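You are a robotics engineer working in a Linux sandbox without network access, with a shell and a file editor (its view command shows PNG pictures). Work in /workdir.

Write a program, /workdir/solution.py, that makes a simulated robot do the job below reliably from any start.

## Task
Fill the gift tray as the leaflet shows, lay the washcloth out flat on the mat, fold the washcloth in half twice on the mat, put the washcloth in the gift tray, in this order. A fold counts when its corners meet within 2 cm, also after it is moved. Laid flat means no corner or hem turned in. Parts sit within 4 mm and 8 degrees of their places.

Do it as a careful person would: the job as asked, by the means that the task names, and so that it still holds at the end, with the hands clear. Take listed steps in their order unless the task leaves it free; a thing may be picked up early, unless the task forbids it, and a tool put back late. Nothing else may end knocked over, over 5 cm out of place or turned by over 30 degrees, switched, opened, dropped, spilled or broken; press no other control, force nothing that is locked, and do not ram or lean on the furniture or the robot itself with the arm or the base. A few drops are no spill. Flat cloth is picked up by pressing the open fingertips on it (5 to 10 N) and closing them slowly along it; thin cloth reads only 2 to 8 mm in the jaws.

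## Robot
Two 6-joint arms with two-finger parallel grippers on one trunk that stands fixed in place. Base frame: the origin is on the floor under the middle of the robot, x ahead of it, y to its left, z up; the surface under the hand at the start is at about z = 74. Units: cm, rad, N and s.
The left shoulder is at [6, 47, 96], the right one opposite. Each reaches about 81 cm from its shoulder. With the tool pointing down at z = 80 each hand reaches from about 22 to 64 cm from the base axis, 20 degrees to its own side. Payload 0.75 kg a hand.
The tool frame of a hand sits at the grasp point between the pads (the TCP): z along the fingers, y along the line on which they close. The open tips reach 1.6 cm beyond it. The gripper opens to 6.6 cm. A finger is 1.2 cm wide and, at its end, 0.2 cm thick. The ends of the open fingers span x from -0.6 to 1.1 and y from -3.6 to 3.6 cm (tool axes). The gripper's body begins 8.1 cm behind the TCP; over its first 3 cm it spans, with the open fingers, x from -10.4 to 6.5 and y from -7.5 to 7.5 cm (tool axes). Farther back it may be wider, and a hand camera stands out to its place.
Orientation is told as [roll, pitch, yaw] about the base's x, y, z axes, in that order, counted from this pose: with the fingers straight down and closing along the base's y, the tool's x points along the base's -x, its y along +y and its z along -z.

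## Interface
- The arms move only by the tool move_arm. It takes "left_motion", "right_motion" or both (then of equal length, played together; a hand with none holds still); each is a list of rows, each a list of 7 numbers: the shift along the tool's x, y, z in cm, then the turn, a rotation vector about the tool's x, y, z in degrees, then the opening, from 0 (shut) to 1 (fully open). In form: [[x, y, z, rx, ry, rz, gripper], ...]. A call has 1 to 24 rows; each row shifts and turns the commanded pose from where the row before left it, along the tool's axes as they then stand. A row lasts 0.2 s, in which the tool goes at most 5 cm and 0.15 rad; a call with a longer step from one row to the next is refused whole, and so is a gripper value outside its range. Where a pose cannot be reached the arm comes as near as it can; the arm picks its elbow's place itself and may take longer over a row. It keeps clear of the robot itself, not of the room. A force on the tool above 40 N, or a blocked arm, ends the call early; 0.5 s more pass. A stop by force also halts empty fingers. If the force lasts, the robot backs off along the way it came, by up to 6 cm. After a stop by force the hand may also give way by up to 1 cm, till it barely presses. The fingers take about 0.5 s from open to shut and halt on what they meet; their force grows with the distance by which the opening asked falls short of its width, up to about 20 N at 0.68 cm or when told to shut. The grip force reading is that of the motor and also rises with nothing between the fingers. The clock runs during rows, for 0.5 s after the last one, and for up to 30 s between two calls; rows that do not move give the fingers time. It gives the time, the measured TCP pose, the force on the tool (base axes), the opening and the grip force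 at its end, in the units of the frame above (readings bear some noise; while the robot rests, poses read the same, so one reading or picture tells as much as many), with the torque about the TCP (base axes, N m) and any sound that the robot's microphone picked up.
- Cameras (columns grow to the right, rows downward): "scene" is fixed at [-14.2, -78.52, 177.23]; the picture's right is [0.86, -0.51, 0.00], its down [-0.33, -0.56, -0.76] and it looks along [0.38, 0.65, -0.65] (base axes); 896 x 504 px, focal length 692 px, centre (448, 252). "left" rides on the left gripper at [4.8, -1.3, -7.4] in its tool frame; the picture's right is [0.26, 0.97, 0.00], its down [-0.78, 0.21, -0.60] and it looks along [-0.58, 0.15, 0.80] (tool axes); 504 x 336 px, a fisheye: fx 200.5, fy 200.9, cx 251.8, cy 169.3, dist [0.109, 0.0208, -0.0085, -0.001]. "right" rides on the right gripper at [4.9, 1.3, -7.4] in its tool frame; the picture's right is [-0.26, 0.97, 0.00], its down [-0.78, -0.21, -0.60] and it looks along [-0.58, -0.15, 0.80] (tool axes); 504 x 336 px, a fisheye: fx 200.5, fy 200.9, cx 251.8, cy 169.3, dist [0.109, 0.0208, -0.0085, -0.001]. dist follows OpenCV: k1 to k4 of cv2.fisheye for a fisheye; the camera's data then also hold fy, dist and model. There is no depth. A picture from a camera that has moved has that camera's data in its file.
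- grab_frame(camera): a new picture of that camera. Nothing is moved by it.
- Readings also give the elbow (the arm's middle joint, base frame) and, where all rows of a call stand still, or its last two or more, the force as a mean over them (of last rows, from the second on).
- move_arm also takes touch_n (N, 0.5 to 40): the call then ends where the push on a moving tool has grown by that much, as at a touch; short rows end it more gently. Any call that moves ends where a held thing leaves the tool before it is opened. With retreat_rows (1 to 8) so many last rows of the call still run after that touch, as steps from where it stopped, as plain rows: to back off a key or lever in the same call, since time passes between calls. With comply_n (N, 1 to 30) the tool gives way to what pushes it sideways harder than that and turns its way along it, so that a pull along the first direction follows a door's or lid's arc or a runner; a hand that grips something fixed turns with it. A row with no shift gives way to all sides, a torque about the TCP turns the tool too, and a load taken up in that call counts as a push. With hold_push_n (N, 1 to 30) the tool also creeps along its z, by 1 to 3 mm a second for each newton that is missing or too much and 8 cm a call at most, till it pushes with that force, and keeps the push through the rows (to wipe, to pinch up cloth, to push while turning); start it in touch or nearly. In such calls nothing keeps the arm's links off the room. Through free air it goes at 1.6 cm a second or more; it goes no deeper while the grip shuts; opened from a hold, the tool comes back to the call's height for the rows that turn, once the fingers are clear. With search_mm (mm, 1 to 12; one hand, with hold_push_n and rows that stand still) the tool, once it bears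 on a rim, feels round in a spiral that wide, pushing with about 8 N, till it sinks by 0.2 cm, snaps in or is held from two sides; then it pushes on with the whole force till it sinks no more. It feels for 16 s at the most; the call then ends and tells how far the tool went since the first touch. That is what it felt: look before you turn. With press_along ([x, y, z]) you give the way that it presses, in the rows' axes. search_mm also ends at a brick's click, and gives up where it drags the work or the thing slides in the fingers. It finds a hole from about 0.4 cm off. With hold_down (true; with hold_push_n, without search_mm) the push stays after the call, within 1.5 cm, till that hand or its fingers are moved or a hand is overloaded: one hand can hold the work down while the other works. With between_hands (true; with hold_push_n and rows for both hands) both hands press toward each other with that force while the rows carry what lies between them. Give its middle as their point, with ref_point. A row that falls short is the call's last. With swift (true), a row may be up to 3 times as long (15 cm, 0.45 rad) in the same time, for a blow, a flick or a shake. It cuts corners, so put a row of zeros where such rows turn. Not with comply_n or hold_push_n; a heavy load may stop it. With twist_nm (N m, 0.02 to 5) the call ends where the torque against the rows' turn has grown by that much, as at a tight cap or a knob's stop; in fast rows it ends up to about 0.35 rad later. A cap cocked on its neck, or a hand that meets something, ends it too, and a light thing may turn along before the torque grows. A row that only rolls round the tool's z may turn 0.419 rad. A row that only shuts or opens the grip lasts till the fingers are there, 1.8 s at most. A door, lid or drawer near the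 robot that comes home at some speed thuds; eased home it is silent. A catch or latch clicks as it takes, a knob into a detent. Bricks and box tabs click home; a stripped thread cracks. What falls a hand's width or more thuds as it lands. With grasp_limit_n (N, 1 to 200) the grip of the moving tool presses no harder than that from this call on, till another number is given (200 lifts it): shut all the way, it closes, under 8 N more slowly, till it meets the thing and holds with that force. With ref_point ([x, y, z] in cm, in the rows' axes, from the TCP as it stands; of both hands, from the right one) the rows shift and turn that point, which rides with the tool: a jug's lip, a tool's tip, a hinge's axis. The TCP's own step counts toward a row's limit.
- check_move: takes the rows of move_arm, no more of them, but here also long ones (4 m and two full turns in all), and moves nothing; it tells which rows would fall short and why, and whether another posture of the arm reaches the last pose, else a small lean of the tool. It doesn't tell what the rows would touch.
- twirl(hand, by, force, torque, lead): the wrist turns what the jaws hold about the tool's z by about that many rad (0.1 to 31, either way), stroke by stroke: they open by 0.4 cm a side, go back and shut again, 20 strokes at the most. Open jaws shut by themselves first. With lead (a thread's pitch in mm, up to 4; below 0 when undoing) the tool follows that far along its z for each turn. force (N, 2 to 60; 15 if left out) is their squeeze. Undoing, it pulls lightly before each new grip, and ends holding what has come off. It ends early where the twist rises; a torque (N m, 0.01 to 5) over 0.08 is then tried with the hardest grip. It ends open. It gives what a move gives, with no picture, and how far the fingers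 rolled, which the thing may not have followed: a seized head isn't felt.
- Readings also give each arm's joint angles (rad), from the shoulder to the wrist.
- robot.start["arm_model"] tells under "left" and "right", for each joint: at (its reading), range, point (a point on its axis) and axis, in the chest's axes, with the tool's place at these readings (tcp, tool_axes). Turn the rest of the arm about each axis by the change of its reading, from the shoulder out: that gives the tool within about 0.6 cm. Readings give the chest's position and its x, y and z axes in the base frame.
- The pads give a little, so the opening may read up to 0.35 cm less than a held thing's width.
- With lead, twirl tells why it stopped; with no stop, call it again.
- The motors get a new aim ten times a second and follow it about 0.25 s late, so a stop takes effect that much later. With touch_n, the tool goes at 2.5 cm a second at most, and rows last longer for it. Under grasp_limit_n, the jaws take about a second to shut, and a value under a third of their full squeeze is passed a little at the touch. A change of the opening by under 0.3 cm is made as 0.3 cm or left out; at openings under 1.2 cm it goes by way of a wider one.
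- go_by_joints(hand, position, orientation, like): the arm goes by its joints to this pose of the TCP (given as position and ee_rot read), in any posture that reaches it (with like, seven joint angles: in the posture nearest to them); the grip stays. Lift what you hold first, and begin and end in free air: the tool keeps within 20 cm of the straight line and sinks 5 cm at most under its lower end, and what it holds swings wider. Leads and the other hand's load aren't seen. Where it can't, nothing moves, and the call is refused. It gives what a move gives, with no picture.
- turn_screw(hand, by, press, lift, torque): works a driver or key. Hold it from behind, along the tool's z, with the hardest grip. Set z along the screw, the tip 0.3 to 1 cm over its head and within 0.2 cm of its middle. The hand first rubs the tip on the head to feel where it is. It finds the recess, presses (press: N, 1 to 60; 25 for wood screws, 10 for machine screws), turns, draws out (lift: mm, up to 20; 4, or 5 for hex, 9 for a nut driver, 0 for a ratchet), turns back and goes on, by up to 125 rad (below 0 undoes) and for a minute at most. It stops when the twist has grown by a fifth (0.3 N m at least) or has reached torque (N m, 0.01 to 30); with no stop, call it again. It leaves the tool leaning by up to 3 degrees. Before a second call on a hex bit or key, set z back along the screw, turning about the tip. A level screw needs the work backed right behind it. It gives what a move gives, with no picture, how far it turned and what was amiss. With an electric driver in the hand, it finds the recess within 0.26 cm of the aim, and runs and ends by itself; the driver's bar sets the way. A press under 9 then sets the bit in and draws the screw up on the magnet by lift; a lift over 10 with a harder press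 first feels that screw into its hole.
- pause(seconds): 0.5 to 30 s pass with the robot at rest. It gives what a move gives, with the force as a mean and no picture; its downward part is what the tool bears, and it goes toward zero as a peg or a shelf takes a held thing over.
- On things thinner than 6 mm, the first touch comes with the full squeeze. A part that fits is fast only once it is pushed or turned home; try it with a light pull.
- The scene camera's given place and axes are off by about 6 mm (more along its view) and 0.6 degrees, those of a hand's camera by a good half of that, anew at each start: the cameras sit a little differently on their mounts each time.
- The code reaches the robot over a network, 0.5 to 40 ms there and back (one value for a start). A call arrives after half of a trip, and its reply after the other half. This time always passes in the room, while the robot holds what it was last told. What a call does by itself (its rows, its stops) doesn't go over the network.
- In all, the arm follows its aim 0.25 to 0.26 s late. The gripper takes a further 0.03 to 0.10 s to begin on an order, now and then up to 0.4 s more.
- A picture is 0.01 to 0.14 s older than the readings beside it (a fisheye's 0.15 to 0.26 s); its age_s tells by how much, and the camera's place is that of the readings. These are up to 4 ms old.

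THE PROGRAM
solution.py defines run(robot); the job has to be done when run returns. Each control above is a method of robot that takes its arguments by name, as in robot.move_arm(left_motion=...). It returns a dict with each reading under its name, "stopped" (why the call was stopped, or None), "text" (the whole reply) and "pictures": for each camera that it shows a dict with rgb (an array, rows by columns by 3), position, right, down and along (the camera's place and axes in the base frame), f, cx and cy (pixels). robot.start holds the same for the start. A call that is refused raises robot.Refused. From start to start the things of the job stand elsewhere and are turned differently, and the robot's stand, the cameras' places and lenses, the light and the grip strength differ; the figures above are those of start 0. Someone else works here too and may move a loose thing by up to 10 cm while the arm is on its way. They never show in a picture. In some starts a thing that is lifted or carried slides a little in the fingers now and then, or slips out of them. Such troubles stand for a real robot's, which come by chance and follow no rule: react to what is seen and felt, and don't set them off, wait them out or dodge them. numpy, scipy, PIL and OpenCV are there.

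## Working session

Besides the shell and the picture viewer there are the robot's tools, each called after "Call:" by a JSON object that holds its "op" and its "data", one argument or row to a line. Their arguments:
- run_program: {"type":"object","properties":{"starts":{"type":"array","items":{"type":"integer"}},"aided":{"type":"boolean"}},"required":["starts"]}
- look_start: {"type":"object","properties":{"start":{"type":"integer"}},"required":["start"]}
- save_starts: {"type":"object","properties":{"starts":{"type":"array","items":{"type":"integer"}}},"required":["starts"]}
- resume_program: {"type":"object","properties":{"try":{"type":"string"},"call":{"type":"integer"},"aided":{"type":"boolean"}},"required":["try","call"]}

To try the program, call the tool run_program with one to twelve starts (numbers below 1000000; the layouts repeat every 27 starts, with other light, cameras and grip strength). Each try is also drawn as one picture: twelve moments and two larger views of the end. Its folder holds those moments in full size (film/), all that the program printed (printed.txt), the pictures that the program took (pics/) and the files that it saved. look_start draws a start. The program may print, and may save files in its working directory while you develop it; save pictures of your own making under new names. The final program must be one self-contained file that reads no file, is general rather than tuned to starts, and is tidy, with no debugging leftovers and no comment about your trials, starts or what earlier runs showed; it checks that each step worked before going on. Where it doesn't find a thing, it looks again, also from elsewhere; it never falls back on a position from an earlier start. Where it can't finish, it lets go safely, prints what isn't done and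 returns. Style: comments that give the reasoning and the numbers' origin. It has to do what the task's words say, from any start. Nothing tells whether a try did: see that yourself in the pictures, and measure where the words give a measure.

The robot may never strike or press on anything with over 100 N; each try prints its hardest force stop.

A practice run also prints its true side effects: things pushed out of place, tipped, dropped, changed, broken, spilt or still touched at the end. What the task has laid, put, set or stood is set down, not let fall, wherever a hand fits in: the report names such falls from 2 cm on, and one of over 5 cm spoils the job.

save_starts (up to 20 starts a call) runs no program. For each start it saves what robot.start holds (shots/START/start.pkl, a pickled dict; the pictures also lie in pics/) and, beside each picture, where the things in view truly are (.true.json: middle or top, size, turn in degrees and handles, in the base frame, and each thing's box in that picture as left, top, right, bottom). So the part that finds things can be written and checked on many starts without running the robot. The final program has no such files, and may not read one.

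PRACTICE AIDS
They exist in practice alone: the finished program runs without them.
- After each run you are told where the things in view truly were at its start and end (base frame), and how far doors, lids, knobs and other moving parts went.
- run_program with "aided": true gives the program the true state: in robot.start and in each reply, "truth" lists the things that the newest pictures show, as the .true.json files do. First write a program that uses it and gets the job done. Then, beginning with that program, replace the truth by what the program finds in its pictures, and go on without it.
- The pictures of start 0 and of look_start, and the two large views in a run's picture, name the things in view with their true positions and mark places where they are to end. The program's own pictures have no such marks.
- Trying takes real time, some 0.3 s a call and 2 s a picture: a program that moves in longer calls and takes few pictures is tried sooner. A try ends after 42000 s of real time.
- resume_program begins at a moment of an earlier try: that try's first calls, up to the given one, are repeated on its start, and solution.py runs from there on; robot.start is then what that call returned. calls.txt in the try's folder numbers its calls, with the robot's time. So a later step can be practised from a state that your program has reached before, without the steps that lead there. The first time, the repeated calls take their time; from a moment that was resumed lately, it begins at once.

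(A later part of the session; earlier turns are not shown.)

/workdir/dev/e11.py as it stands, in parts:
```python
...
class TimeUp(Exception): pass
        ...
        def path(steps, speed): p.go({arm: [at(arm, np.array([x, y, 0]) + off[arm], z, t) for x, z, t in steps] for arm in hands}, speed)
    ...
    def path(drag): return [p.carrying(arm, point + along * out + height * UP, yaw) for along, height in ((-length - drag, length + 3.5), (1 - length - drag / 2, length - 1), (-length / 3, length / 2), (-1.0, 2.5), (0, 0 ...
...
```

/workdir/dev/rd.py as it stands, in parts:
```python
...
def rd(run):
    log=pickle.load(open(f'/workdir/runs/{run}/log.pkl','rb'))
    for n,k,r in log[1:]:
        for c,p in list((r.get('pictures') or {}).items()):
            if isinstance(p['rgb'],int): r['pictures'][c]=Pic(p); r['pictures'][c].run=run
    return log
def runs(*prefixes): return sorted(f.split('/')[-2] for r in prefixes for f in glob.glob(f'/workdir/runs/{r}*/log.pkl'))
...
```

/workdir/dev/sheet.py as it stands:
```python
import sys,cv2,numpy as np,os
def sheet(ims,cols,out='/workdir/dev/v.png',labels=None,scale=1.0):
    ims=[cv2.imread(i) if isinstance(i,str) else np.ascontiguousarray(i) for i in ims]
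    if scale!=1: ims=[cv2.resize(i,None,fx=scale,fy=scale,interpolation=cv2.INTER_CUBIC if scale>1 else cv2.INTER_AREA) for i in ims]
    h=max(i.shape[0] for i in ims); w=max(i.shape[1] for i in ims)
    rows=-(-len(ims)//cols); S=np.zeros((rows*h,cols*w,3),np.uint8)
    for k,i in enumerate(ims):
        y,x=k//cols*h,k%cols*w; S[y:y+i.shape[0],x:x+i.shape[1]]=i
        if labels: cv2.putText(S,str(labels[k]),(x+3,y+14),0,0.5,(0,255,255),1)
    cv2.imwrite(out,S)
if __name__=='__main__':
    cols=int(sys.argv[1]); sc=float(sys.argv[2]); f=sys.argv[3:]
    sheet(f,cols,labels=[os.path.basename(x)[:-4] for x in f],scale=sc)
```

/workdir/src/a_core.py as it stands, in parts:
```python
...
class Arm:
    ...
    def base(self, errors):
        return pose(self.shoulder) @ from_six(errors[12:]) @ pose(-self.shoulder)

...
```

Call:
{"op": "run_program", "data": {
  "starts": [352,360,361,364,367,370,373,376,377],
  "aided": true
}}

```text
start 352: the program ran to its end; ended at 1165 s after 849 calls; force stops 1, the hardest at 40 N; side effects: none; picture: runs/027_start352/film.png
truly, at the start (base frame, cm): gift tray middle [40.0, -38.2, 75.2], turned -88.0 degrees; wooden insert middle [28.0, 31.2, 75.5], turned -89.0 degrees; lavender candle middle [32.7, -43.0, 77.0], turned -88.0 degrees; bath salts bottle middle [40.4, -33.7, 78.1], turned -88.0 degrees; lip balm middle [40.7, -42.7, 77.7], turned -88.0 degrees; honey soap middle [32.4, -34.5, 76.9], turned -80.0 degrees; gift card middle [38.0, 21.9, 78.3], turned -63.0 degrees; washcloth middle [50.0, 19.1, 76.3], its own corners [[49.2, 20.4, 74.3], [41.5, 13.3, 74.4], [58.6, 16.4, 74.6], [59.7, 24.1, 74.3]], 28% lying open; mat top [44.4, -6.0, 74.2], turned -90.0 degrees; gift tray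 top [36.7, -38.4, 74.5], turned -88.0 degrees; card rest middle [38.0, 21.9, 75.3], turned -63.0 degrees
truly, at the end (base frame, cm): gift tray middle [40.7, -44.8, 75.2], turned -90.0 degrees; wooden insert middle [50.9, -44.8, 76.0], turned -90.0 degrees; lavender candle middle [50.8, -37.5, 78.4], turned -92.0 degrees; bath salts bottle middle [50.8, -49.4, 79.5], turned -88.0 degrees; lip balm middle [51.1, -53.1, 79.1], turned -77.0 degrees; honey soap middle [49.8, -43.6, 78.3], turned -89.0 degrees; gift card middle [52.5, -43.6, 79.4], turned -90.0 degrees; washcloth middle [41.5, -2.4, 74.5], its own corners [[56.5, 11.5, 75.2], [27.4, 13.0, 74.5], [26.1, -16.8, 74.5], [55.5, -17.3, 75.5]], 100% lying open; mat top [44.4, -6.0, 74.2], turned -90.0 degrees; gift tray top [37.4, -44.8, 74.5], turned -90.0 degrees; card rest middle [38.3, 21.7, 75.3], turned -63.0 degrees; leaflet middle [79.8, -5.9, 87.3], turned -77.0 degrees
sim 1165.5 real 7894 cpu 61

start 360: the program ran to its end; ended at 1140 s after 803 calls; force stops 1, the hardest at 40 N; side effects: none; picture: runs/027_start360/film.png
truly, at the start (base frame, cm): gift tray middle [44.5, -37.8, 75.3], turned 150.0 degrees; wooden insert middle [27.3, 10.1, 75.7], turned 105.0 degrees; lavender candle middle [44.3, -29.1, 77.2], turned 150.0 degrees; bath salts bottle middle [48.2, -40.5, 78.2], turned 150.0 degrees; lip balm middle [40.4, -36.1, 77.9], turned 150.0 degrees; honey soap middle [51.7, -33.3, 77.1], turned 158.0 degrees; gift card middle [38.1, 29.2, 78.3], turned -110.0 degrees; washcloth middle [55.4, 18.0, 76.1], its own corners [[53.1, 20.1, 74.3], [47.9, 8.7, 74.7], [64.6, 12.8, 74.3], [64.3, 24.3, 74.3]], 33% lying open; mat top [39.4, -11.0, 74.2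], turned -90.0 degrees; gift tray top [46.2, -35.0, 74.7], turned 150.0 degrees; card rest middle [38.1, 29.2, 75.3], turned -110.0 degrees; leaflet middle [74.3, -22.3, 87.3], turned -87.0 degrees
truly, at the end (base frame, cm): gift tray middle [42.1, -55.8, 75.2], turned 149.0 degrees; wooden insert middle [30.9, -1.1, 75.7], turned 102.0 degrees; lavender candle middle [42.3, -47.0, 77.0], turned 148.0 degrees; bath salts bottle middle [45.7, -58.6, 78.1], turned 149.0 degrees; lip balm middle [38.0, -53.9, 77.7], turned 148.0 degrees; honey soap middle [49.5, -51.5, 76.9], turned 157.0 degrees; gift card middle [38.1, 29.2, 78.3], turned -110.0 degrees; washcloth middle [42.5, -5.9, 75.2], its own corners [[29.3, 9.3, 78.0], [27.4, -19.1, 74.5], [56.5, -20.8, 74.5], [57.5, 7.8, 74.5]], 95% lying open; mat top [39.4, -11.0, 74.2], turned -90.0 degrees; gift tray top [43.8, -53.0, 74.5], turned 149.0 degrees; leaflet middle [74.3, -22.3, 87.3], turned -87.0 degrees; card rest middle [38.1, 29.2, 75.3], turned -110.0 degrees; ribbon reel middle [83.9, 32.0, 76.0], turned 180.0 degrees
RIGID the insert could not be handled
sim 1140.2 real 8901 cpu 100

start 361: the program ran to its end; ended at 1086 s after 773 calls; force stops 0; side effects: none; picture: runs/027_start361/film.png
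truly, at the start (base frame, cm): gift tray middle [44.6, -36.6, 75.3], turned -21.0 degrees; wooden insert middle [25.6, 29.6, 75.5], turned -87.0 degrees; lavender candle middle [46.1, -45.2, 77.1], turned -21.0 degrees; bath salts bottle middle [40.5, -34.5, 78.2], turned -21.0 degrees; lip balm middle [49.0, -37.7, 77.8], turned -21.0 degrees; honey soap middle [38.2, -42.2, 77.0], turned -13.0 degrees; gift card middle [36.0, 33.9, 78.3], turned -78.0 degrees; washcloth middle [48.6, 19.3, 76.2], its own corners [[46.5, 21.1, 74.3], [41.6, 10.4, 74.7], [56.9, 16.6, 74.5], [57.7, 24.5, 74.3]], 30% lying open; mat top [39.4, -6.0, 74.2], turned -90.0 degrees; gift tray top [43.4, -39.6, 74.6], turned -21.0 degrees; card rest middle [36.0, 33.9, 75.3], turned -78.0 degrees; leaflet middle [75.7, -12.5, 87.3], turned -100.0 degrees
truly, at the end (base frame, cm): gift tray middle [43.6, -46.2, 75.2], turned -18.0 degrees; wooden insert middle [46.7, -36.4, 76.0], turned -18.0 degrees; lavender candle middle [39.9, -34.2, 78.4], turned -22.0 degrees; bath salts bottle middle [51.0, -37.9, 79.5], turned -17.0 degrees; lip balm middle [54.6, -39.0, 79.1], turned -20.0 degrees; honey soap middle [45.3, -37.0, 78.3], turned -18.0 degrees; gift card middle [46.3, -34.4, 79.4], turned -18.0 degrees; washcloth middle [40.8, -48.5, 76.2], its own corners [[47.3, -54.2, 77.6], [47.7, -55.7, 76.5], [46.8, -53.8, 74.8], [45.7, -54.8, 74.8]], 23% lying open; mat top [39.4, -6.0, 74.2], turned -90.0 degrees; gift tray top [42.6, -49.4, 74.5], turned -18.0 degrees; card rest middle [36.0, 33.8, 75.3], turned -78.0 degrees
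sim 1086.0 real 7553 cpu 58

start 364: the program ran to its end; ended at 1078 s after 769 calls; force stops 0; side effects: none; picture: runs/027_start364/film.png
truly, at the start (base frame, cm): gift tray middle [52.0, -37.7, 75.2], turned -20.0 degrees; wooden insert middle [29.9, 41.4, 75.5], turned -86.0 degrees; lavender candle middle [53.7, -46.2, 77.0], turned -20.0 degrees; bath salts bottle middle [48.0, -35.7, 78.1], turned -20.0 degrees; lip balm middle [56.4, -38.7, 77.7], turned -20.0 degrees; honey soap middle [45.7, -43.4, 76.9], turned -12.0 degrees; gift card middle [46.0, 45.6, 78.3], turned -118.0 degrees; washcloth middle [50.8, 29.9, 76.1], its own corners [[48.9, 31.4, 74.3], [45.4, 20.2, 75.5], [60.4, 26.0, 74.3], [57.8, 38.4, 74.3]], 31% lying open; mat top [44.4, 4.0, 74.2], turned -90.0 degrees; gift tray top [50.9, -40.8, 74.5], turned -20.0 degrees; card rest middle [46.0, 45.6, 75.3], turned -118.0 degrees; leaflet middle [76.7, 13.0, 87.3], turned -92.0 degrees
truly, at the end (base frame, cm): gift tray middle [43.9, -38.1, 75.2], turned -18.0 degrees; wooden insert middle [47.0, -28.4, 76.0], turned -18.0 degrees; lavender candle middle [40.3, -26.2, 78.4], turned -18.0 degrees; bath salts bottle middle [51.5, -29.8, 79.5], turned -18.0 degrees; lip balm middle [54.9, -31.0, 79.1], turned -16.0 degrees; honey soap middle [45.7, -29.0, 78.3], turned -19.0 degrees; gift card middle [46.6, -26.6, 79.4], turned -18.0 degrees; washcloth middle [43.8, -41.0, 75.8], its own corners [[51.8, -35.6, 77.1], [51.6, -36.1, 74.8], [51.5, -35.2, 75.2], [51.9, -35.5, 75.8]], 25% lying open; mat top [44.4, 4.0, 74.2], turned -90.0 degrees; gift tray top [42.9, -41.2, 74.5], turned -18.0 degrees; card rest middle [45.8, 45.6, 75.3], turned -118.0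 degrees
sim 1078.1 real 7377 cpu 56

start 367: the program ran to its end; ended at 1230 s after 847 calls; force stops 0; side effects: none; picture: runs/027_start367/film.png
truly, at the start (base frame, cm): gift tray middle [46.8, -44.6, 75.2], turned -110.0 degrees; wooden insert middle [28.6, 26.8, 75.5], turned -85.0 degrees; lavender candle middle [38.2, -46.3, 77.0], turned -110.0 degrees; bath salts bottle middle [48.8, -40.6, 78.1], turned -110.0 degrees; lip balm middle [45.8, -49.0, 77.7], turned -110.0 degrees; honey soap middle [41.2, -38.3, 76.9], turned -102.0 degrees; gift card middle [37.0, 36.5, 78.3], turned -110.0 degrees; washcloth middle [57.2, 31.7, 76.1], its own corners [[54.8, 33.9, 74.3], [49.7, 22.5, 75.0], [66.8, 26.0, 74.3], [66.0, 38.0, 74.3]], 33% lying open; mat top [44.4, -6.0, 74.2], turned -90.0 degrees; gift tray top [43.7, -43.5, 74.5], turned -110.0 degrees; card rest middle [37.0, 36.5, 75.3], turned -110.0 degrees
truly, at the end (base frame, cm): gift tray middle [44.2, -46.0, 75.2], turned -114.0 degrees; wooden insert middle [53.6, -50.2, 76.0], turned -114.0 degrees; lavender candle middle [56.6, -43.7, 78.4], turned -116.0 degrees; bath salts bottle middle [51.7, -54.5, 79.5], turned -113.0 degrees; lip balm middle [50.2, -57.9, 79.1], turned -113.0 degrees; honey soap middle [53.2, -48.8, 78.3], turned -113.0 degrees; gift card middle [55.7, -49.9, 79.4], turned -114.0 degrees; washcloth middle [42.8, -45.6, 76.2], its own corners [[39.8, -36.3, 75.1], [41.9, -35.9, 75.1], [41.1, -37.2, 74.8], [41.1, -36.9, 76.6]], 25% lying open; mat top [44.4, -6.0, 74.2], turned -90.0 degrees; gift tray top [41.2, -44.6, 74.5], turned -114.0 degrees; card rest middle [37.2, 36.6, 75.3], turned -111.0 degrees
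sim 1229.5 real 8782 cpu 57

start 370: the program ran to its end; ended at 1190 s after 846 calls; force stops 0; side effects: none; picture: runs/027_start370/film.png
truly, at the start (base frame, cm): gift tray middle [37.4, -45.6, 75.3], turned -169.0 degrees; wooden insert middle [24.8, 13.3, 75.5], turned -88.0 degrees; lavender candle middle [31.6, -39.2, 77.2], turned -169.0 degrees; bath salts bottle middle [41.9, -45.3, 78.2], turned -169.0 degrees; lip balm middle [33.1, -47.0, 77.8], turned -169.0 degrees; honey soap middle [39.9, -37.5, 77.1], turned -161.0 degrees; gift card middle [39.2, 16.3, 78.3], turned -101.0 degrees; washcloth middle [44.8, 11.3, 76.3], its own corners [[42.4, 13.1, 74.3], [37.4, 2.6, 75.3], [46.2, 3.2, 78.0], [53.8, 16.9, 74.3]], 31% lying open; mat top [39.4, -21.0, 74.2], turned -90.0 degrees; gift tray top [36.8, -42.4, 74.7], turned -169.0 degrees; card rest middle [39.2, 16.3, 75.3], turned -101.0 degrees; leaflet middle [68.7, -35.4, 87.3], turned -94.0 degrees
truly, at the end (base frame, cm): gift tray middle [38.5, -56.3, 75.2], turned -174.0 degrees; wooden insert middle [39.7, -66.5, 76.0], turned -174.0 degrees; lavender candle middle [46.9, -65.7, 78.4], turned -174.0 degrees; bath salts bottle middle [35.1, -67.0, 79.5], turned -173.0 degrees; lip balm middle [31.4, -67.3, 79.1], turned -177.0 degrees; honey soap middle [40.7, -65.3, 78.3], turned -172.0 degrees; gift card middle [41.0, -68.0, 79.4], turned -174.0 degrees; washcloth middle [37.9, -54.2, 76.2], its own corners [[43.1, -45.7, 74.8], [43.1, -46.4, 75.9], [41.2, -46.6, 78.6], [43.0, -47.5, 74.9]], 25% lying open; mat top [39.4, -21.0, 74.2], turned -90.0 degrees; gift tray top [38.2, -53.0, 74.5], turned -174.0 degrees; card rest middle [39.1, 16.3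, 75.3], turned -101.0 degrees
sim 1190.1 real 7920 cpu 78

start 373: the program ran to its end; ended at 1135 s after 806 calls; force stops 0; side effects: none; picture: runs/027_start373/film.png
truly, at the start (base frame, cm): gift tray middle [45.4, -45.3, 75.2], turned 171.0 degrees; wooden insert middle [24.1, 19.0, 75.5], turned -98.0 degrees; lavender candle middle [42.1, -37.2, 77.0], turned 171.0 degrees; bath salts bottle middle [49.8, -46.4, 78.1], turned 171.0 degrees; lip balm middle [40.9, -45.1, 77.7], turned 171.0 degrees; honey soap middle [50.5, -38.4, 76.9], turned 179.0 degrees; gift card middle [38.4, 29.6, 78.3], turned -99.0 degrees; washcloth middle [52.1, 24.0, 76.1], its own corners [[49.9, 25.4, 74.3], [51.6, 12.6, 74.7], [62.1, 22.8, 74.3], [57.6, 33.9, 74.3]], 31% lying open; mat top [39.4, -11.0, 74.2], turned -90.0 degrees; gift tray top [45.9, -42.0, 74.5], turned 171.0 degrees; card rest middle [38.4, 29.6, 75.3], turned -99.0 degrees; leaflet middle [76.1, -18.2, 87.3], turned -81.0 degrees
truly, at the end (base frame, cm): gift tray middle [41.4, -48.8, 75.2], turned 169.0 degrees; wooden insert middle [39.4, -58.9, 76.0], turned 169.0 degrees; lavender candle middle [46.5, -60.4, 78.4], turned 171.0 degrees; bath salts bottle middle [34.9, -58.1, 79.5], turned 168.0 degrees; lip balm middle [31.4, -57.3, 79.1], turned 165.0 degrees; honey soap middle [40.6, -58.2, 78.3], turned 169.0 degrees; gift card middle [40.3, -60.8, 79.4], turned 169.0 degrees; washcloth middle [48.7, -7.6, 74.8], its own corners [[55.9, 8.0, 74.8], [56.7, -21.5, 74.8], [54.5, -21.9, 75.9], [54.8, 5.3, 76.3]], 54% lying open; mat top [39.4, -11.0, 74.2], turned -90.0 degrees; gift tray top [42.1, -45.6, 74.5], turned 169.0 degrees; leaflet middle [76.1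, -18.2, 87.3], turned -81.0 degrees; card rest middle [38.0, 29.5, 75.3], turned -99.0 degrees; ribbon reel middle [83.9, 32.0, 76.0], turned 180.0 degrees
sim 1134.7 real 7740 cpu 57

start 376: the program ran to its end; ended at 1124 s after 788 calls; force stops 0; side effects: none; picture: runs/027_start376/film.png
truly, at the start (base frame, cm): gift tray middle [39.1, -32.8, 75.4], turned -132.0 degrees; wooden insert middle [25.2, 19.3, 75.5], turned -83.0 degrees; lavender candle middle [30.5, -31.2, 77.2], turned -132.0 degrees; bath salts bottle middle [42.5, -29.8, 78.3], turned -132.0 degrees; lip balm middle [36.5, -36.6, 77.8], turned -132.0 degrees; honey soap middle [36.1, -24.9, 77.2], turned -124.0 degrees; gift card middle [38.3, 29.0, 78.3], turned -79.0 degrees; washcloth middle [55.0, 19.5, 76.1], its own corners [[53.1, 21.9, 74.3], [47.4, 10.7, 76.3], [62.7, 13.0, 74.3], [64.8, 23.0, 74.3]], 31% lying open; mat top [39.4, -11.0, 74.2], turned -90.0 degrees; gift tray top [36.6, -30.6, 74.7], turned -132.0 degrees; card rest middle [38.3, 29.0, 75.3], turned -79.0 degrees
truly, at the end (base frame, cm): gift tray middle [41.6, -50.9, 75.2], turned -136.0 degrees; wooden insert middle [48.8, -58.2, 76.0], turned -136.0 degrees; lavender candle middle [53.9, -53.1, 78.4], turned -137.0 degrees; bath salts bottle middle [45.5, -61.4, 79.5], turned -135.0 degrees; lip balm middle [42.9, -64.0, 79.1], turned -135.0 degrees; honey soap middle [48.9, -56.7, 78.3], turned -134.0 degrees; gift card middle [50.8, -58.6, 79.4], turned -136.0 degrees; washcloth middle [39.1, -49.4, 75.7], its own corners [[40.5, -42.0, 77.2], [41.4, -39.9, 77.1], [41.6, -39.4, 75.4], [41.5, -39.5, 74.8]], 27% lying open; mat top [39.4, -11.0, 74.2], turned -90.0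 degrees; gift tray top [39.3, -48.5, 74.5], turned -136.0 degrees; card rest middle [38.5, 28.8, 75.3], turned -78.0 degrees
sim 1123.6 real 7465 cpu 64

start 377: the program ran to its end; ended at 176 s after 134 calls; force stops 0; side effects: none; picture: runs/027_start377/film.png
truly, at the start (base frame, cm): gift tray middle [44.0, -46.5, 75.2], turned 120.0 degrees; wooden insert middle [26.9, 27.2, 75.5], turned -89.0 degrees; lavender candle middle [48.1, -38.8, 77.0], turned 120.0 degrees; bath salts bottle middle [45.8, -50.6, 78.1], turned 120.0 degrees; lip balm middle [41.2, -42.9, 77.7], turned 120.0 degrees; honey soap middle [52.4, -46.2, 76.9], turned 128.0 degrees; gift card middle [45.1, 34.6, 78.3], turned -105.0 degrees; washcloth middle [52.1, 27.3, 76.1], its own corners [[49.6, 28.8, 74.3], [47.1, 16.4, 75.5], [61.2, 22.1, 74.3], [59.4, 34.9, 74.3]], 32% lying open; mat top [44.4, -6.0, 74.2], turned -90.0 degrees; gift tray top [46.8, -44.8, 74.5], turned 120.0 degrees; card rest middle [45.1, 34.6, 75.3], turned -105.0 degrees
truly, at the end (base frame, cm): gift tray middle [46.3, -51.5, 75.2], turned 119.0 degrees; wooden insert middle [25.8, 7.2, 75.7], turned -89.0 degrees; lavender candle middle [50.4, -43.7, 77.0], turned 121.0 degrees; bath salts bottle middle [47.6, -55.9, 78.1], turned 118.0 degrees; lip balm middle [43.3, -48.0, 77.7], turned 118.0 degrees; honey soap middle [54.8, -51.2, 76.9], turned 126.0 degrees; gift card middle [45.1, 34.6, 78.3], turned -105.0 degrees; washcloth middle [52.1, 27.3, 76.1], its own corners [[49.6, 28.8, 74.3], [47.1, 16.4, 75.5], [61.2, 22.1, 74.3], [59.4, 34.9, 74.3]], 32% lying open; mat top [44.4, -6.0, 74.2], turned -90.0 degrees; gift tray top [49.2, -49.9, 74.5], turned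 119.0 degrees; card rest middle [45.1, 34.6, 75.3], turned -105.0 degrees
EXC UnboundLocalError("cannot access local variable 'template' where it is not associated with a value")
sim 175.8 real 504 cpu 20
```

```bash
cd /workdir; ls -la runs/027_start352 | head -20
cat > dev/t_e16.py <<'EOF'
import sys; sys.path.insert(0,'/workdir/dev')
from rd import *
def gap(C): return cdist(C[:,:2],C[:,:2]).max()
verbose='-v' in sys.argv
for run in runs(*[a for a in sys.argv[1:] if a[0]!='-']):
    print('==',run); base=None
    for n,k,r in rd(run):
        if n!='note': continue
        if k['tag']=='say' and k['text'][:4] in('LOST','UNFO','cann','STOP','RIGI'): print(f"  [{k['n']} t{k['time']:.0f}]",k['text'][:100])
        if k['tag']!='state': continue
        nm=k['name']
        if nm=='FLAT': print(f"  FLAT t{k['time']:.0f} open {k['open']}")
        if nm=='taken': print('  taken',k['kind'],k['par'],k['w'])
        if nm=='lay': print('    lay',k['phase'],k['o'].round(2))
        if nm=='trim':
            C=k['C'][k['order']]
            if k['phase']=='before': base=C; print('    PUSH',k['par'],k['o'].round(2),'z',(C[:,2]-74.2).round(1))
            elif verbose or k['phase']=='done': print('      ',k['phase'],k['o'].round(2),'tip',(k['tip']-np.r_[base[2 if k['par']['kind']=='B' else 3,:2],74.2]).round(2),'moved',(C-base)[:,:2].round(1).tolist(),'F',k['F'])
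        if nm in('released','cdone','inspect') and (nm!='inspect' or k['stage']>1): print(f"    {nm} t{k['time']:.0f} gap {gap(k['C']):.2f}")
EOF
python3 dev/t_e16.py 027
```

```text
total 42608
drwxr-xr-x   4 agent agent     4096 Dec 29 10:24 .
drwxr-xr-x 147 agent agent     4096 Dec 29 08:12 ..
-rw-r--r--   1 agent agent    17700 Jan  1  1970 calls.txt
drwxr-xr-x   2 agent agent     4096 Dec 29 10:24 film
-rw-r--r--   1 agent agent  1428541 Jan  1  1970 film.png
-rw-r--r--   1 agent agent  6106085 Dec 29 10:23 log.pkl
drwxr-xr-x   2 agent agent    12288 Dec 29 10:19 pics
-rw-r--r--   1 agent agent 15442325 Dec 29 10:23 pics_0.pkl
-rw-r--r--   1 agent agent 17008846 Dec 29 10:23 pics_1.pkl
-rw-r--r--   1 agent agent  3418753 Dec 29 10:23 pics_2.pkl
-rw-r--r--   1 agent agent       28 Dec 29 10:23 printed.txt
-rw-r--r--   1 agent agent   165281 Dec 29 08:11 solution.py
== 027_start352
  [76 t94] LOST the insert is no longer where it was
  FLAT t546 open 1.0
  taken E {'kind': 'B', 'tilt': 0, 'height': 0.15, 'inset': 2.5} [0.5, 0.36]
    lay hang [0.2  0.6  0.79 2.4 ]
    lay end [ 0.27  1.21 -0.01  0.5 ]
    lay released [ 0.27  1.11 -0.12  0.6 ]
    PUSH {'kind': 'B', 'tilt': 0, 'height': 0.15, 'inset': 2.5} [ 0.27  1.11 -0.12  0.6 ] z [0.3 0.3 0.7 0.7]
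       done [ 0.33  1.12 -0.23  0.49] tip [-0.17 -2.57  6.1 ] moved [[-0.1, 0.0], [0.8, 0.2], [0.9, 0.1], [-0.1, 0.1]] F [ 0.2 -1.1 -1.8]
    PUSH {'kind': 'B', 'height': 0.65, 'tilt': 12, 'inset': 5} [ 0.33  1.12 -0.23  0.49] z [0.3 0.3 0.6 0.7]
       done [0.28 1.14 0.04 0.51] tip [-0.18 -4.94  6.37] moved [[-0.2, 0.4], [1.2, -0.0], [1.2, 0.3], [-0.2, 0.4]] F [ 0.9  0.  -1.6]
    PUSH {'kind': 'A', 'height': 0.85, 'tilt': 0, 'inset': 2.5} [0.28 1.14 0.04 0.51] z [0.3 0.3 0.6 0.7]
       done [2.28 1.18 0.04 0.51] tip [2.56 0.78 6.92] moved [[-0.2, 0.3], [0.0, 0.0], [0.0, 0.0], [0.0, 2.3]] F [ 0.1  0.1 -1.4]
    lay final [2.28 1.18 0.04 0.51]
    released t643 gap 2.81
    inspect t647 gap 2.81
    cdone t685 gap 1.90
    inspect t700 gap 1.90
  [531 t700] UNFOLD
  [569 t761] STOP stopped in row 7 (right hand): the held thing left the tool; the commanded pose is now the meas
  [569 t761] LOST a hand was stopped on its way
  FLAT t851 open 1.0
  [640 t861] STOP stopped in row 3 (left hand): the force on the tool passed its limit at 40 N (the readings are 
  [640 t861] LOST a hand was stopped on its way
  FLAT t915 open 1.0
  taken E {'kind': 'B', 'tilt': 30, 'height': 0.15, 'inset': 2.5} [0.4, 0.36]
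    lay hang [-0.16  1.31  0.24  1.29]
    lay end [ 0.1  1.2 -0.   1.2]
    lay released [ 0.18  1.2  -0.02  1.2 ]
    PUSH {'kind': 'B', 'tilt': 30, 'height': 0.15, 'inset': 2.5} [ 0.18  1.2  -0.02  1.2 ] z [0.3 0.3 1.1 0.6]
       done [0.15 1.21 0.2  0.01] tip [ 0.69 -1.96  5.44] moved [[0.0, 0.0], [0.2, 0.1], [1.4, 0.3], [0.0, 0.0]] F [ 1.1 -0.2 -0.2]
    PUSH {'kind': 'B', 'height': 0.65, 'tilt': 12, 'inset': 5} [0.15 1.21 0.2  0.01] z [0.3 0.3 0.9 0.6]
       done [ 0.14  1.21  0.11 -0.19] tip [ 0.25 -4.77  6.06] moved [[-0.2, 0.2], [0.0, 0.1], [0.2, -0.0], [-0.2, 0.2]] F [ 0.1 -0.7 -2.4]
    PUSH {'kind': 'A', 'height': 0.65, 'tilt': 0, 'inset': 2.5} [ 0.14  1.21  0.11 -0.19] z [0.3 0.3 0.9 0.6]
       done [-0.05  1.    0.11 -0.19] tip [ 2.26 -0.73  6.65] moved [[-0.1, 0.3], [0.0, 0.0], [0.0, 0.0], [0.1, 0.1]] F [ 0.8  0.2 -1.6]
    lay final [-0.05  1.    0.11 -0.19]
    released t1009 gap 1.94
    inspect t1013 gap 1.94
    cdone t1041 gap 2.06
  [767 t1041] UNFOLD
  [779 t1059] LOST the left hand missed the cloth
== 027_start360
  [62 t79] LOST the insert is no longer where it was
  [121 t157] LOST the insert would not go into the tray
  [142 t186] LOST the right hand missed the insert
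  [190 t253] LOST the insert would not go into the tray
  [237 t318] LOST the insert would not go into the tray
  [244 t328] RIGID FAILED Traceback (most recent call last):
  File "solution.py", line 3090, in main
    try: p.
  FLAT t1048 open 0.97
  taken E {'kind': 'B', 'tilt': 0, 'height': 0.65, 'inset': 2.5} [0.74, 0.41]
    lay hang [0.1  0.4  0.99 1.01]
    lay end [0.75 1.82 0.67 1.32]
    lay released [0.83 2.23 0.66 1.42]
    PUSH {'kind': 'B', 'tilt': 0, 'height': 0.65, 'inset': 2.5} [0.83 2.23 0.66 1.42] z [0.3 0.3 1.5 0.3]
  [756 t1077] STOP stopped in row 6 (left hand): the force on the tool passed its limit at 40 N (the readings are 
  [756 t1077] LOST a hand was stopped on its way
  [772 t1094] LOST the cloth's tip is no longer where it was
== 027_start361
  [73 t92] STOP stopped in row 5 (left hand): the force on the tool changed by as much as was asked; the comman
  FLAT t472 open 1.0
  taken E {'kind': 'B', 'tilt': 15, 'height': 0.4, 'inset': 2.5} [0.37, 0.37]
    lay hang [-0.21  2.01 -0.43  3.82]
    lay end [0.23 1.6  0.02 1.1 ]
    lay released [ 0.25  1.59 -0.07  1.1 ]
    PUSH {'kind': 'B', 'tilt': 15, 'height': 0.4, 'inset': 2.5} [ 0.25  1.59 -0.07  1.1 ] z [0.3 0.3 1.8 0.3]
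       done [0.33 1.69 0.02 0.9 ] tip [ 0.56 -2.37  6.15] moved [[-0.1, -0.0], [0.1, 0.1], [0.3, 0.2], [-0.2, 0.1]] F [ 0.6  0.  -1.5]
    PUSH {'kind': 'B', 'height': 0.85, 'tilt': 12, 'inset': 2.5} [0.33 1.69 0.02 0.9 ] z [0.3 0.3 1.2 0.3]
       done [ 0.3  1.7 -0.3 -0.3] tip [ 0.57 -2.45  6.55] moved [[0.0, 0.0], [-0.1, 0.1], [1.1, -0.2], [0.0, 0.0]] F [ 0.4  1.1 -1.8]
    lay final [ 0.3  1.7 -0.3 -0.3]
    released t549 gap 2.71
    inspect t553 gap 2.71
    cdone t578 gap 2.66
  [434 t578] UNFOLD
  [458 t620] LOST the cloth's tip is no longer where it was
  FLAT t703 open 1.0
  taken Y {'shift': -2.1} [0.47, 0.34]
    lay hang [1.93 1.57 2.02 0.96]
    lay end [ 1.82  1.54  0.76 -3.63]
    lay released [ 1.83  1.53  0.93 -3.51]
    lay final [ 1.83  1.53  0.93 -3.51]
    released t759 gap 1.92
    inspect t763 gap 1.92
  [564 t776] STOP stopped in row 2 (right hand): the held thing left the tool; the commanded pose is now the meas
    cdone t801 gap 2.52
    inspect t817 gap 2.52
  [587 t817] UNFOLD
  FLAT t953 open 1.0
  taken E {'kind': 'B', 'tilt': 0, 'height': 0.65, 'inset': 5} [0.4, 0.4]
    lay hang [-0.32  1.5   1.16  3.41]
    lay end [-0.02  1.   -0.01  0.7 ]
    lay released [-0.02  1.1  -0.01  0.7 ]
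    PUSH {'kind': 'B', 'tilt': 0, 'height': 0.65, 'inset': 5} [-0.02  1.1  -0.01  0.7 ] z [0.3 0.3 0.7 0.7]
       done [ 0.03  1.1  -0.14  0.59] tip [ 1.   -5.06  6.52] moved [[-0.3, 0.4], [1.0, 0.0], [1.1, -0.1], [-0.3, 0.5]] F [ 0.7 -1.1 -2.3]
    PUSH {'kind': 'B', 'height': 0.65, 'tilt': 0, 'inset': 2.5} [ 0.03  1.1  -0.14  0.59] z [0.3 0.3 0.6 0.7]
       done [-0.01  1.1  -0.36 -1.44] tip [ 0.93 -2.58  6.68] moved [[0.0, 0.0], [-0.0, 0.4], [2.0, 0.0], [0.0, 0.0]] F [ 0.4 -0.4 -2.4]
    lay final [-0.01  1.1  -0.36 -1.44]
    released t1031 gap 1.97
    inspect t1035 gap 1.97
    cdone t1070 gap 2.19
    inspect t1086 gap 2.19
== 027_start364
  [55 t71] LOST the insert is no longer where it was
  [324 t424] LOST the left hand missed the cloth
  FLAT t470 open 1.0
  taken E {'kind': 'B', 'tilt': 30, 'height': 0.15, 'inset': 2.5} [0.4, 0.4]
    lay hang [-0.18  1.    0.15  2.6 ]
    lay end [-0.11  1.    0.19  1.1 ]
    lay released [-0.13  1.    0.17  1.21]
    PUSH {'kind': 'B', 'tilt': 30, 'height': 0.15, 'inset': 2.5} [-0.13  1.    0.17  1.21] z [0.3 0.5 1.1 0.7]
       done [-0.15  0.99  0.25  1.11] tip [-0.23  2.28  5.86] moved [[0.0, 0.0], [0.6, -0.2], [0.7, -0.3], [0.0, 0.0]] F [ 0.1  0.5 -0.9]
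    PUSH {'kind': 'B', 'height': 0.85, 'tilt': 12, 'inset': 5} [-0.15  0.99  0.25  1.11] z [0.3 0.5 1.1 0.7]
       done [-0.17  0.99  0.34  0.92] tip [0.56 4.97 6.52] moved [[-0.2, -0.3], [0.2, -0.1], [0.4, -0.2], [-0.2, -0.3]] F [-0.1  0.3 -1.4]
    PUSH {'kind': 'A', 'height': 0.85, 'tilt': 0, 'inset': 2.5} [-0.17  0.99  0.34  0.92] z [0.3 0.5 1.1 0.7]
       done [2.57 0.56 0.34 0.92] tip [ 2.77 -1.11  7.01] moved [[-0.1, -0.1], [0.0, 0.0], [0.0, 0.0], [0.5, -2.8]] F [-0.7  0.  -1.4]
    lay final [2.57 0.56 0.34 0.92]
    released t566 gap 2.75
    inspect t570 gap 2.75
    cdone t604 gap 3.42
    inspect t619 gap 3.42
  [466 t619] UNFOLD
  [498 t676] LOST the cloth's tip is no longer where it was
  FLAT t730 open 1.0
  taken EP {'kind': 'B', 'tilt': 0, 'height': 0.65, 'inset': 2.5} [0.4, 0.4]
    lay hang [-0.3  2.8 -0.1  2.9]
    lay end [-0.19  0.8  -0.29  0.9 ]
    lay B released [-0.28  0.81 -0.28  0.91]
    PUSH {'kind': 'B', 'tilt': 0, 'height': 0.65, 'inset': 2.5} [-0.28  0.81 -0.28  0.91] z [0.3 0.6 1.4 1. ]
       done [-0.29  0.8  -0.61 -1.09] tip [0.96 2.33 6.46] moved [[0.1, -0.0], [-0.7, -0.1], [1.3, 0.2], [0.1, -0.0]] F [-0.5  0.3 -0.7]
    lay released [-0.19  0.9  -0.61 -1.09]
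    lay final [-0.19  0.9  -0.61 -1.09]
    released t802 gap 2.31
    inspect t806 gap 2.31
    cdone t839 gap 2.14
    inspect t854 gap 2.14
  [622 t854] UNFOLD
  FLAT t971 open 1.0
  taken Y {'shift': -0.65} [0.4, 0.25]
    lay hang [1.4  4.21 1.5  2.82]
    lay end [ 1.09  0.91  1.1  -0.19]
    lay released [ 1.07  0.94  1.01 -0.17]
    lay final [ 1.07  0.94  1.01 -0.17]
    released t1026 gap 1.06
    inspect t1031 gap 1.06
    cdone t1063 gap 0.91
    inspect t1078 gap 0.91
== 027_start367
  FLAT t458 open 0.99
  taken Y {'shift': -1.4} [0.36, 0.25]
    lay hang [ 0.21  3.25  0.28 10.21]
    lay end [0.48 1.91 0.38 1.6 ]
    lay released [0.54 1.82 0.64 2.02]
    lay final [0.54 1.82 0.64 2.02]
    released t519 gap 3.10
    inspect t523 gap 3.10
    cdone t547 gap 2.91
  [396 t547] UNFOLD
  FLAT t669 open 1.0
  taken E {'kind': 'B', 'tilt': 0, 'height': 0.15, 'inset': 5} [0.46, 0.46]
    lay hang [-0.18  1.5   0.22  2.  ]
    lay end [ 0.09  0.9  -0.01  0.6 ]
    lay released [ 0.08  1.   -0.11  0.6 ]
    PUSH {'kind': 'B', 'tilt': 0, 'height': 0.15, 'inset': 5} [ 0.08  1.   -0.11  0.6 ] z [0.3 0.4 0.8 1.1]
       done [ 0.15  0.91 -0.23  0.49] tip [-0.28 -4.97  5.87] moved [[-0.1, -0.0], [1.1, 0.2], [1.2, 0.1], [-0.0, 0.1]] F [ 0.6  0.5 -0.9]
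    PUSH {'kind': 'B', 'height': 0.65, 'tilt': 12, 'inset': 2.5} [ 0.15  0.91 -0.23  0.49] z [0.3 0.4 0.8 1.1]
       done [ 0.09  1.02 -0.11  0.09] tip [ 0.29 -2.43  6.49] moved [[-0.1, 0.2], [1.2, 0.2], [1.6, 0.3], [-0.2, 0.2]] F [-1.1 -1.  -2.1]
    PUSH {'kind': 'A', 'height': 0.65, 'tilt': 15, 'inset': 2.5} [ 0.09  1.02 -0.11  0.09] z [0.3 0.4 1.  1.1]
       done [ 0.01  0.81 -0.11  0.09] tip [ 2.38 -0.6   6.71] moved [[-0.2, 0.5], [0.0, 0.0], [0.0, 0.0], [-0.0, 0.4]] F [ 0.3  0.5 -0.9]
    lay final [ 0.01  0.81 -0.11  0.09]
    released t767 gap 2.31
    inspect t772 gap 2.31
    cdone t804 gap 2.68
    inspect t820 gap 2.68
  [581 t820] UNFOLD
  FLAT t935 open 1.0
  taken E {'kind': 'B', 'tilt': 15, 'height': 0.65, 'inset': 2.5} [0.38, 0.36]
    lay hang [-0.18  1.7   0.72  1.99]
    lay end [-0.08  1.3   0.31  1.1 ]
    lay released [-0.06  1.3   0.33  1.19]
    PUSH {'kind': 'B', 'tilt': 15, 'height': 0.65, 'inset': 2.5} [-0.06  1.3   0.33  1.19] z [0.3 0.3 0.6 0.3]
       done [-0.07  1.3   0.23  1.09] tip [ 0.37 -2.58  6.64] moved [[0.0, 0.0], [0.1, 0.0], [0.2, -0.1], [0.0, 0.0]] F [-0.9 -0.7 -1.2]
    PUSH {'kind': 'B', 'height': 0.65, 'tilt': 0, 'inset': 2.5} [-0.07  1.3   0.23  1.09] z [0.3 0.3 0.4 0.3]
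       done [-0.07  1.3   0.13  1.1 ] tip [ 0.74 -2.58  6.74] moved [[0.0, 0.0], [-0.0, 0.1], [0.0, 0.0], [0.0, 0.0]] F [ 0.3 -0.6 -1.6]
    PUSH {'kind': 'A', 'height': 0.85, 'tilt': 0, 'inset': 2.5} [-0.07  1.3   0.13  1.1 ] z [0.3 0.3 0.4 0.3]
       done [2.33 1.46 0.12 1.1 ] tip [2.45 1.06 6.61] moved [[-0.1, 0.1], [0.0, 0.0], [0.0, 0.0], [-0.3, 2.5]] F [ 1.1 -0.5 -1.9]
    lay final [2.33 1.46 0.12 1.1 ]
    released t1034 gap 17.71
  [728 t1038] LOST the washcloth is not folded in half
  [728 t1038] UNFOLD
  FLAT t1114 open 1.0
  taken Y {'shift': -1.4} [0.4, 0.23]
    lay hang [ 1.34  2.4   1.43 11.03]
    lay end [ 1.22  2.59  1.39 -0.91]
    lay released [ 1.23  2.49  1.39 -0.82]
    lay final [ 1.23  2.49  1.39 -0.82]
    released t1171 gap 2.77
    inspect t1175 gap 2.77
  [825 t1187] STOP stopped in row 2 (right hand): the held thing left the tool; the commanded pose is now the meas
    cdone t1213 gap 2.14
  [847 t1230] LOST the washcloth is not folded in half
  [847 t1230] UNFOLD
== 027_start370
  [71 t98] STOP stopped in row 6 (left hand): the force on the tool changed by as much as was asked; the comman
  [276 t384] LOST the lip balm is not in its seat
  FLAT t657 open 1.0
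  taken EP {'kind': 'B', 'tilt': 0, 'height': 0.4, 'inset': 2.5} [0.4, 0.4]
    lay hang [-0.37  1.31  0.12  1.1 ]
    lay end [-0.22  1.   -0.12  1.5 ]
    lay B released [-0.11  1.   -0.21  1.5 ]
    PUSH {'kind': 'B', 'tilt': 0, 'height': 0.4, 'inset': 2.5} [-0.2   1.1  -0.21  1.5 ] z [0.3 0.3 0.4 0.6]
       done [-0.19  1.1  -0.29  1.4 ] tip [ 0.56 -2.53  6.57] moved [[0.1, -0.0], [-0.2, -0.2], [-0.1, -0.3], [0.1, -0.0]] F [ 1.8 -4.6 -0.8]
    lay released [-0.11  1.   -0.31  1.4 ]
    PUSH {'kind': 'B', 'height': 0.85, 'tilt': 0, 'inset': 2.5} [-0.11  1.   -0.31  1.4 ] z [0.3 0.3 0.3 0.5]
       done [-0.23  0.99 -0.24  1.49] tip [ 1.18 -2.56  6.99] moved [[-0.1, 0.1], [0.6, 0.1], [0.5, 0.2], [-0.1, 0.0]] F [ 0.8 -2.6 -0.5]
    PUSH {'kind': 'A', 'height': 0.85, 'tilt': 0, 'inset': 2.5} [-0.23  0.99 -0.24  1.49] z [0.3 0.3 0.3 0.6]
       done [-0.03  1.   -0.25  1.49] tip [2.54 0.95 6.92] moved [[-0.1, 0.1], [0.0, 0.0], [0.0, 0.0], [-0.1, 0.3]] F [-0.6 -0.1 -1.2]
    lay final [-0.03  1.   -0.25  1.49]
    released t764 gap 2.01
    inspect t768 gap 2.10
  [562 t781] STOP stopped in row 2 (right hand): the held thing left the tool; the commanded pose is now the meas
    cdone t794 gap 3.26
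  [568 t794] UNFOLD
  [621 t871] STOP stopped in row 5 (left hand): the held thing left the tool; the commanded pose is now the measu
  [621 t871] LOST a hand was stopped on its way
  [644 t898] STOP stopped in row 4 (left hand): the held thing left the tool; the commanded pose is now the measu
  [644 t898] LOST a hand was stopped on its way
  [684 t955] LOST the right hand missed the cloth
  FLAT t1046 open 1.0
  taken Y {'shift': -0.65} [0.4, 0.23]
    lay hang [0.64 2.22 1.24 5.64]
    lay end [ 0.48 -0.81  0.33  1.49]
    lay released [ 0.4 -0.9  0.3  1.5]
    PUSH {'kind': 'B', 'height': 0.65, 'tilt': 12, 'inset': 2.5} [ 0.4 -0.9  0.3  1.5] z [0.3 0.3 0.3 0.9]
       done [ 0.43 -0.89  0.35  1.51] tip [ 0.44 -2.42  6.64] moved [[-0.3, 0.2], [0.7, 0.1], [0.7, 0.2], [-0.3, 0.2]] F [ 0.   0.5 -1.4]
    PUSH {'kind': 'A', 'height': 0.65, 'tilt': 0, 'inset': 2.5} [ 0.43 -0.89  0.35  1.51] z [0.3 0.3 0.3 0.9]
       done [ 0.63 -0.68  0.34  1.51] tip [2.49 0.98 6.8 ] moved [[0.0, 0.1], [0.0, 0.0], [0.0, 0.0], [-0.2, 0.3]] F [-0.3 -0.5 -2.1]
    lay final [ 0.63 -0.68  0.34  1.51]
    released t1137 gap 4.10
    inspect t1141 gap 4.10
    cdone t1175 gap 2.10
    inspect t1190 gap 2.10
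== 027_start373
  [71 t93] STOP stopped in row 6 (left hand): the force on the tool changed by as much as was asked; the comman
  FLAT t458 open 1.0
  taken E {'kind': 'B', 'tilt': 15, 'height': 0.65, 'inset': 2.5} [0.4, 0.4]
    lay hang [-0.76  3.41 -0.09  1.  ]
    lay end [-0.29  0.5  -0.19  0.6 ]
    lay released [-0.3   0.5  -0.19  0.6 ]
    PUSH {'kind': 'B', 'tilt': 15, 'height': 0.65, 'inset': 2.5} [-0.3   0.5  -0.19  0.6 ] z [0.3 0.3 0.6 0.9]
       done [-0.21  0.5  -0.1   0.3 ] tip [ 0.82 -2.47  6.28] moved [[-0.1, 0.0], [0.3, 0.2], [0.6, 0.3], [-0.1, 0.1]] F [-0.7 -0.1 -1.4]
    PUSH {'kind': 'B', 'height': 0.85, 'tilt': 0, 'inset': 5} [-0.21  0.5  -0.1   0.3 ] z [0.3 0.3 0.8 0.9]
       done [-0.21  0.5  -0.21  0.4 ] tip [ 1.06 -4.83  6.62] moved [[-0.1, 0.1], [0.1, 0.3], [0.0, 0.2], [-0.1, 0.1]] F [ 0.8 -0.5 -1.9]
    PUSH {'kind': 'A', 'height': 0.65, 'tilt': 15, 'inset': 2.5} [-0.21  0.5  -0.21  0.4 ] z [0.3 0.3 0.7 1. ]
       done [-0.    0.2  -0.21  0.4 ] tip [ 2.53 -0.25  6.66] moved [[-0.2, 0.2], [0.0, 0.0], [0.0, 0.0], [0.1, 0.4]] F [-0.2 -0.5 -1.6]
    lay final [-0.    0.2  -0.21  0.4 ]
    released t554 gap 1.80
    inspect t558 gap 1.80
  [430 t571] STOP stopped in row 2 (right hand): the held thing left the tool; the commanded pose is now the meas
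    cdone t593 gap 1.99
    inspect t610 gap 1.99
  [453 t610] UNFOLD
  FLAT t720 open 1.0
  taken E {'kind': 'B', 'tilt': 30, 'height': 0.4, 'inset': 5} [0.4, 0.43]
    lay hang [0.15 1.3  0.59 2.38]
    lay end [0.11 1.   0.21 0.8 ]
    lay released [0.23 0.99 0.22 0.69]
    PUSH {'kind': 'B', 'tilt': 30, 'height': 0.4, 'inset': 5} [0.23 0.99 0.22 0.69] z [0.3 0.5 0.9 0.9]
       done [0.09 0.9  0.09 0.5 ] tip [ 1.32 -4.87  5.97] moved [[-0.3, 0.3], [0.9, 0.2], [1.1, 0.1], [-0.2, 0.2]] F [-1.1 -0.6 -2. ]
    PUSH {'kind': 'B', 'height': 0.65, 'tilt': 0, 'inset': 5} [0.09 0.9  0.09 0.5 ] z [0.3 0.4 0.8 0.9]
       done [ 0.18  1.   -0.6  -0.11] tip [ 1.07 -4.99  6.67] moved [[0.0, 0.0], [-0.1, 0.2], [0.5, -0.5], [-0.1, 0.1]] F [-0.1 -0.4 -1.8]
    PUSH {'kind': 'A', 'height': 0.65, 'tilt': 0, 'inset': 2.5} [ 0.18  1.   -0.6  -0.11] z [0.3 0.7 1.2 0.9]
       done [ 3.58  0.96 -0.6  -0.01] tip [2.62 1.1  6.85] moved [[0.0, 0.1], [0.0, 0.0], [-0.1, 0.0], [0.1, 3.5]] F [-0.3 -1.3 -0.9]
    lay final [ 3.58  0.96 -0.6  -0.01]
    released t826 gap 22.84
  [609 t835] LOST the washcloth is not folded in half
  [609 t835] UNFOLD
  FLAT t993 open 1.0
  taken Y {'shift': -2.1} [0.43, 0.26]
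    lay hang [2.22 2.05 2.68 5.76]
    lay end [ 2.24  2.05  1.55 -2.33]
    lay released [ 2.26  2.14  1.94 -1.96]
    lay final [ 2.26  2.14  1.94 -1.96]
  [740 t1039] LOST the pinch did not take both layers
  [742 t1042] UNFOLD
  [756 t1063] LOST the cloth's tip is no longer where it was
== 027_start376
  [306 t426] LOST a hand was stopped on its way
  [319 t444] LOST a hand was stopped on its way
  [348 t488] LOST the cloth's tip is out of reach
  FLAT t756 open 1.0
  taken E {'kind': 'B', 'tilt': 15, 'height': 0.15, 'inset': 5} [0.35, 0.37]
    lay hang [-0.27  2.4  -0.28  1.7 ]
    lay end [-0.19  1.3  -0.28  1.9 ]
    lay released [-0.22  1.3  -0.33  1.89]
    PUSH {'kind': 'B', 'tilt': 15, 'height': 0.15, 'inset': 5} [-0.22  1.3  -0.33  1.89] z [0.3 0.3 1.1 0.5]
       done [-0.17  1.39 -0.48  1.58] tip [ 1.13 -4.77  5.44] moved [[-0.1, 0.1], [0.7, 0.1], [1.0, -0.0], [-0.2, 0.2]] F [-0.2 -0.4 -1.6]
    PUSH {'kind': 'B', 'height': 0.85, 'tilt': 0, 'inset': 5} [-0.17  1.39 -0.48  1.58] z [0.3 0.3 1.3 0.5]
       done [-0.18  1.29 -0.49  1.47] tip [ 0.73 -4.88  6.39] moved [[-0.1, 0.1], [0.1, 0.3], [0.2, 0.3], [0.0, 0.1]] F [-0.5  0.8 -1.6]
    PUSH {'kind': 'A', 'height': 0.65, 'tilt': 0, 'inset': 2.5} [-0.18  1.29 -0.49  1.47] z [0.3 0.3 1.3 0.5]
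       done [-0.08  1.4  -0.49  1.47] tip [ 2.39 -0.13  6.5 ] moved [[0.0, 0.3], [0.0, 0.0], [0.0, 0.0], [-0.1, 0.4]] F [ 0.6 -0.3 -1.6]
    lay final [-0.08  1.4  -0.49  1.47]
    released t851 gap 3.55
    inspect t855 gap 3.55
    cdone t879 gap 3.32
  [617 t879] UNFOLD
  FLAT t990 open 1.0
  taken E {'kind': 'B', 'tilt': 0, 'height': 0.65, 'inset': 5} [0.37, 0.4]
    lay hang [-0.21  1.71 -0.01  3.61]
    lay end [-0.09  0.8   0.01  0.5 ]
    lay released [-0.   0.9  0.1  0.5]
    PUSH {'kind': 'B', 'tilt': 0, 'height': 0.65, 'inset': 5} [-0.   0.9  0.1  0.5] z [0.3 0.5 1.5 1.1]
       done [-0.05  0.9  -0.13  0.59] tip [ 0.94 -4.82  6.29] moved [[-0.2, 0.3], [1.4, 0.3], [1.3, 0.1], [-0.2, 0.3]] F [-0.3 -1.3 -1.4]
    PUSH {'kind': 'B', 'height': 0.65, 'tilt': 12, 'inset': 2.5} [-0.05  0.9  -0.13  0.59] z [0.3 0.5 1.3 1.1]
       done [-0.07  0.9  -0.12 -1.01] tip [ 0.1  -2.4   6.38] moved [[0.0, 0.0], [-0.1, 0.3], [1.5, 0.2], [0.0, 0.0]] F [-0.3  0.6 -1.2]
    lay final [-0.07  0.9  -0.12 -1.01]
    released t1068 gap 3.08
    inspect t1073 gap 3.08
    cdone t1107 gap 2.82
    inspect t1124 gap 2.82
== 027_start377
  [108 t138] LOST the insert would not go into the tray
  [126 t165] LOST the insert is no longer where it was
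```

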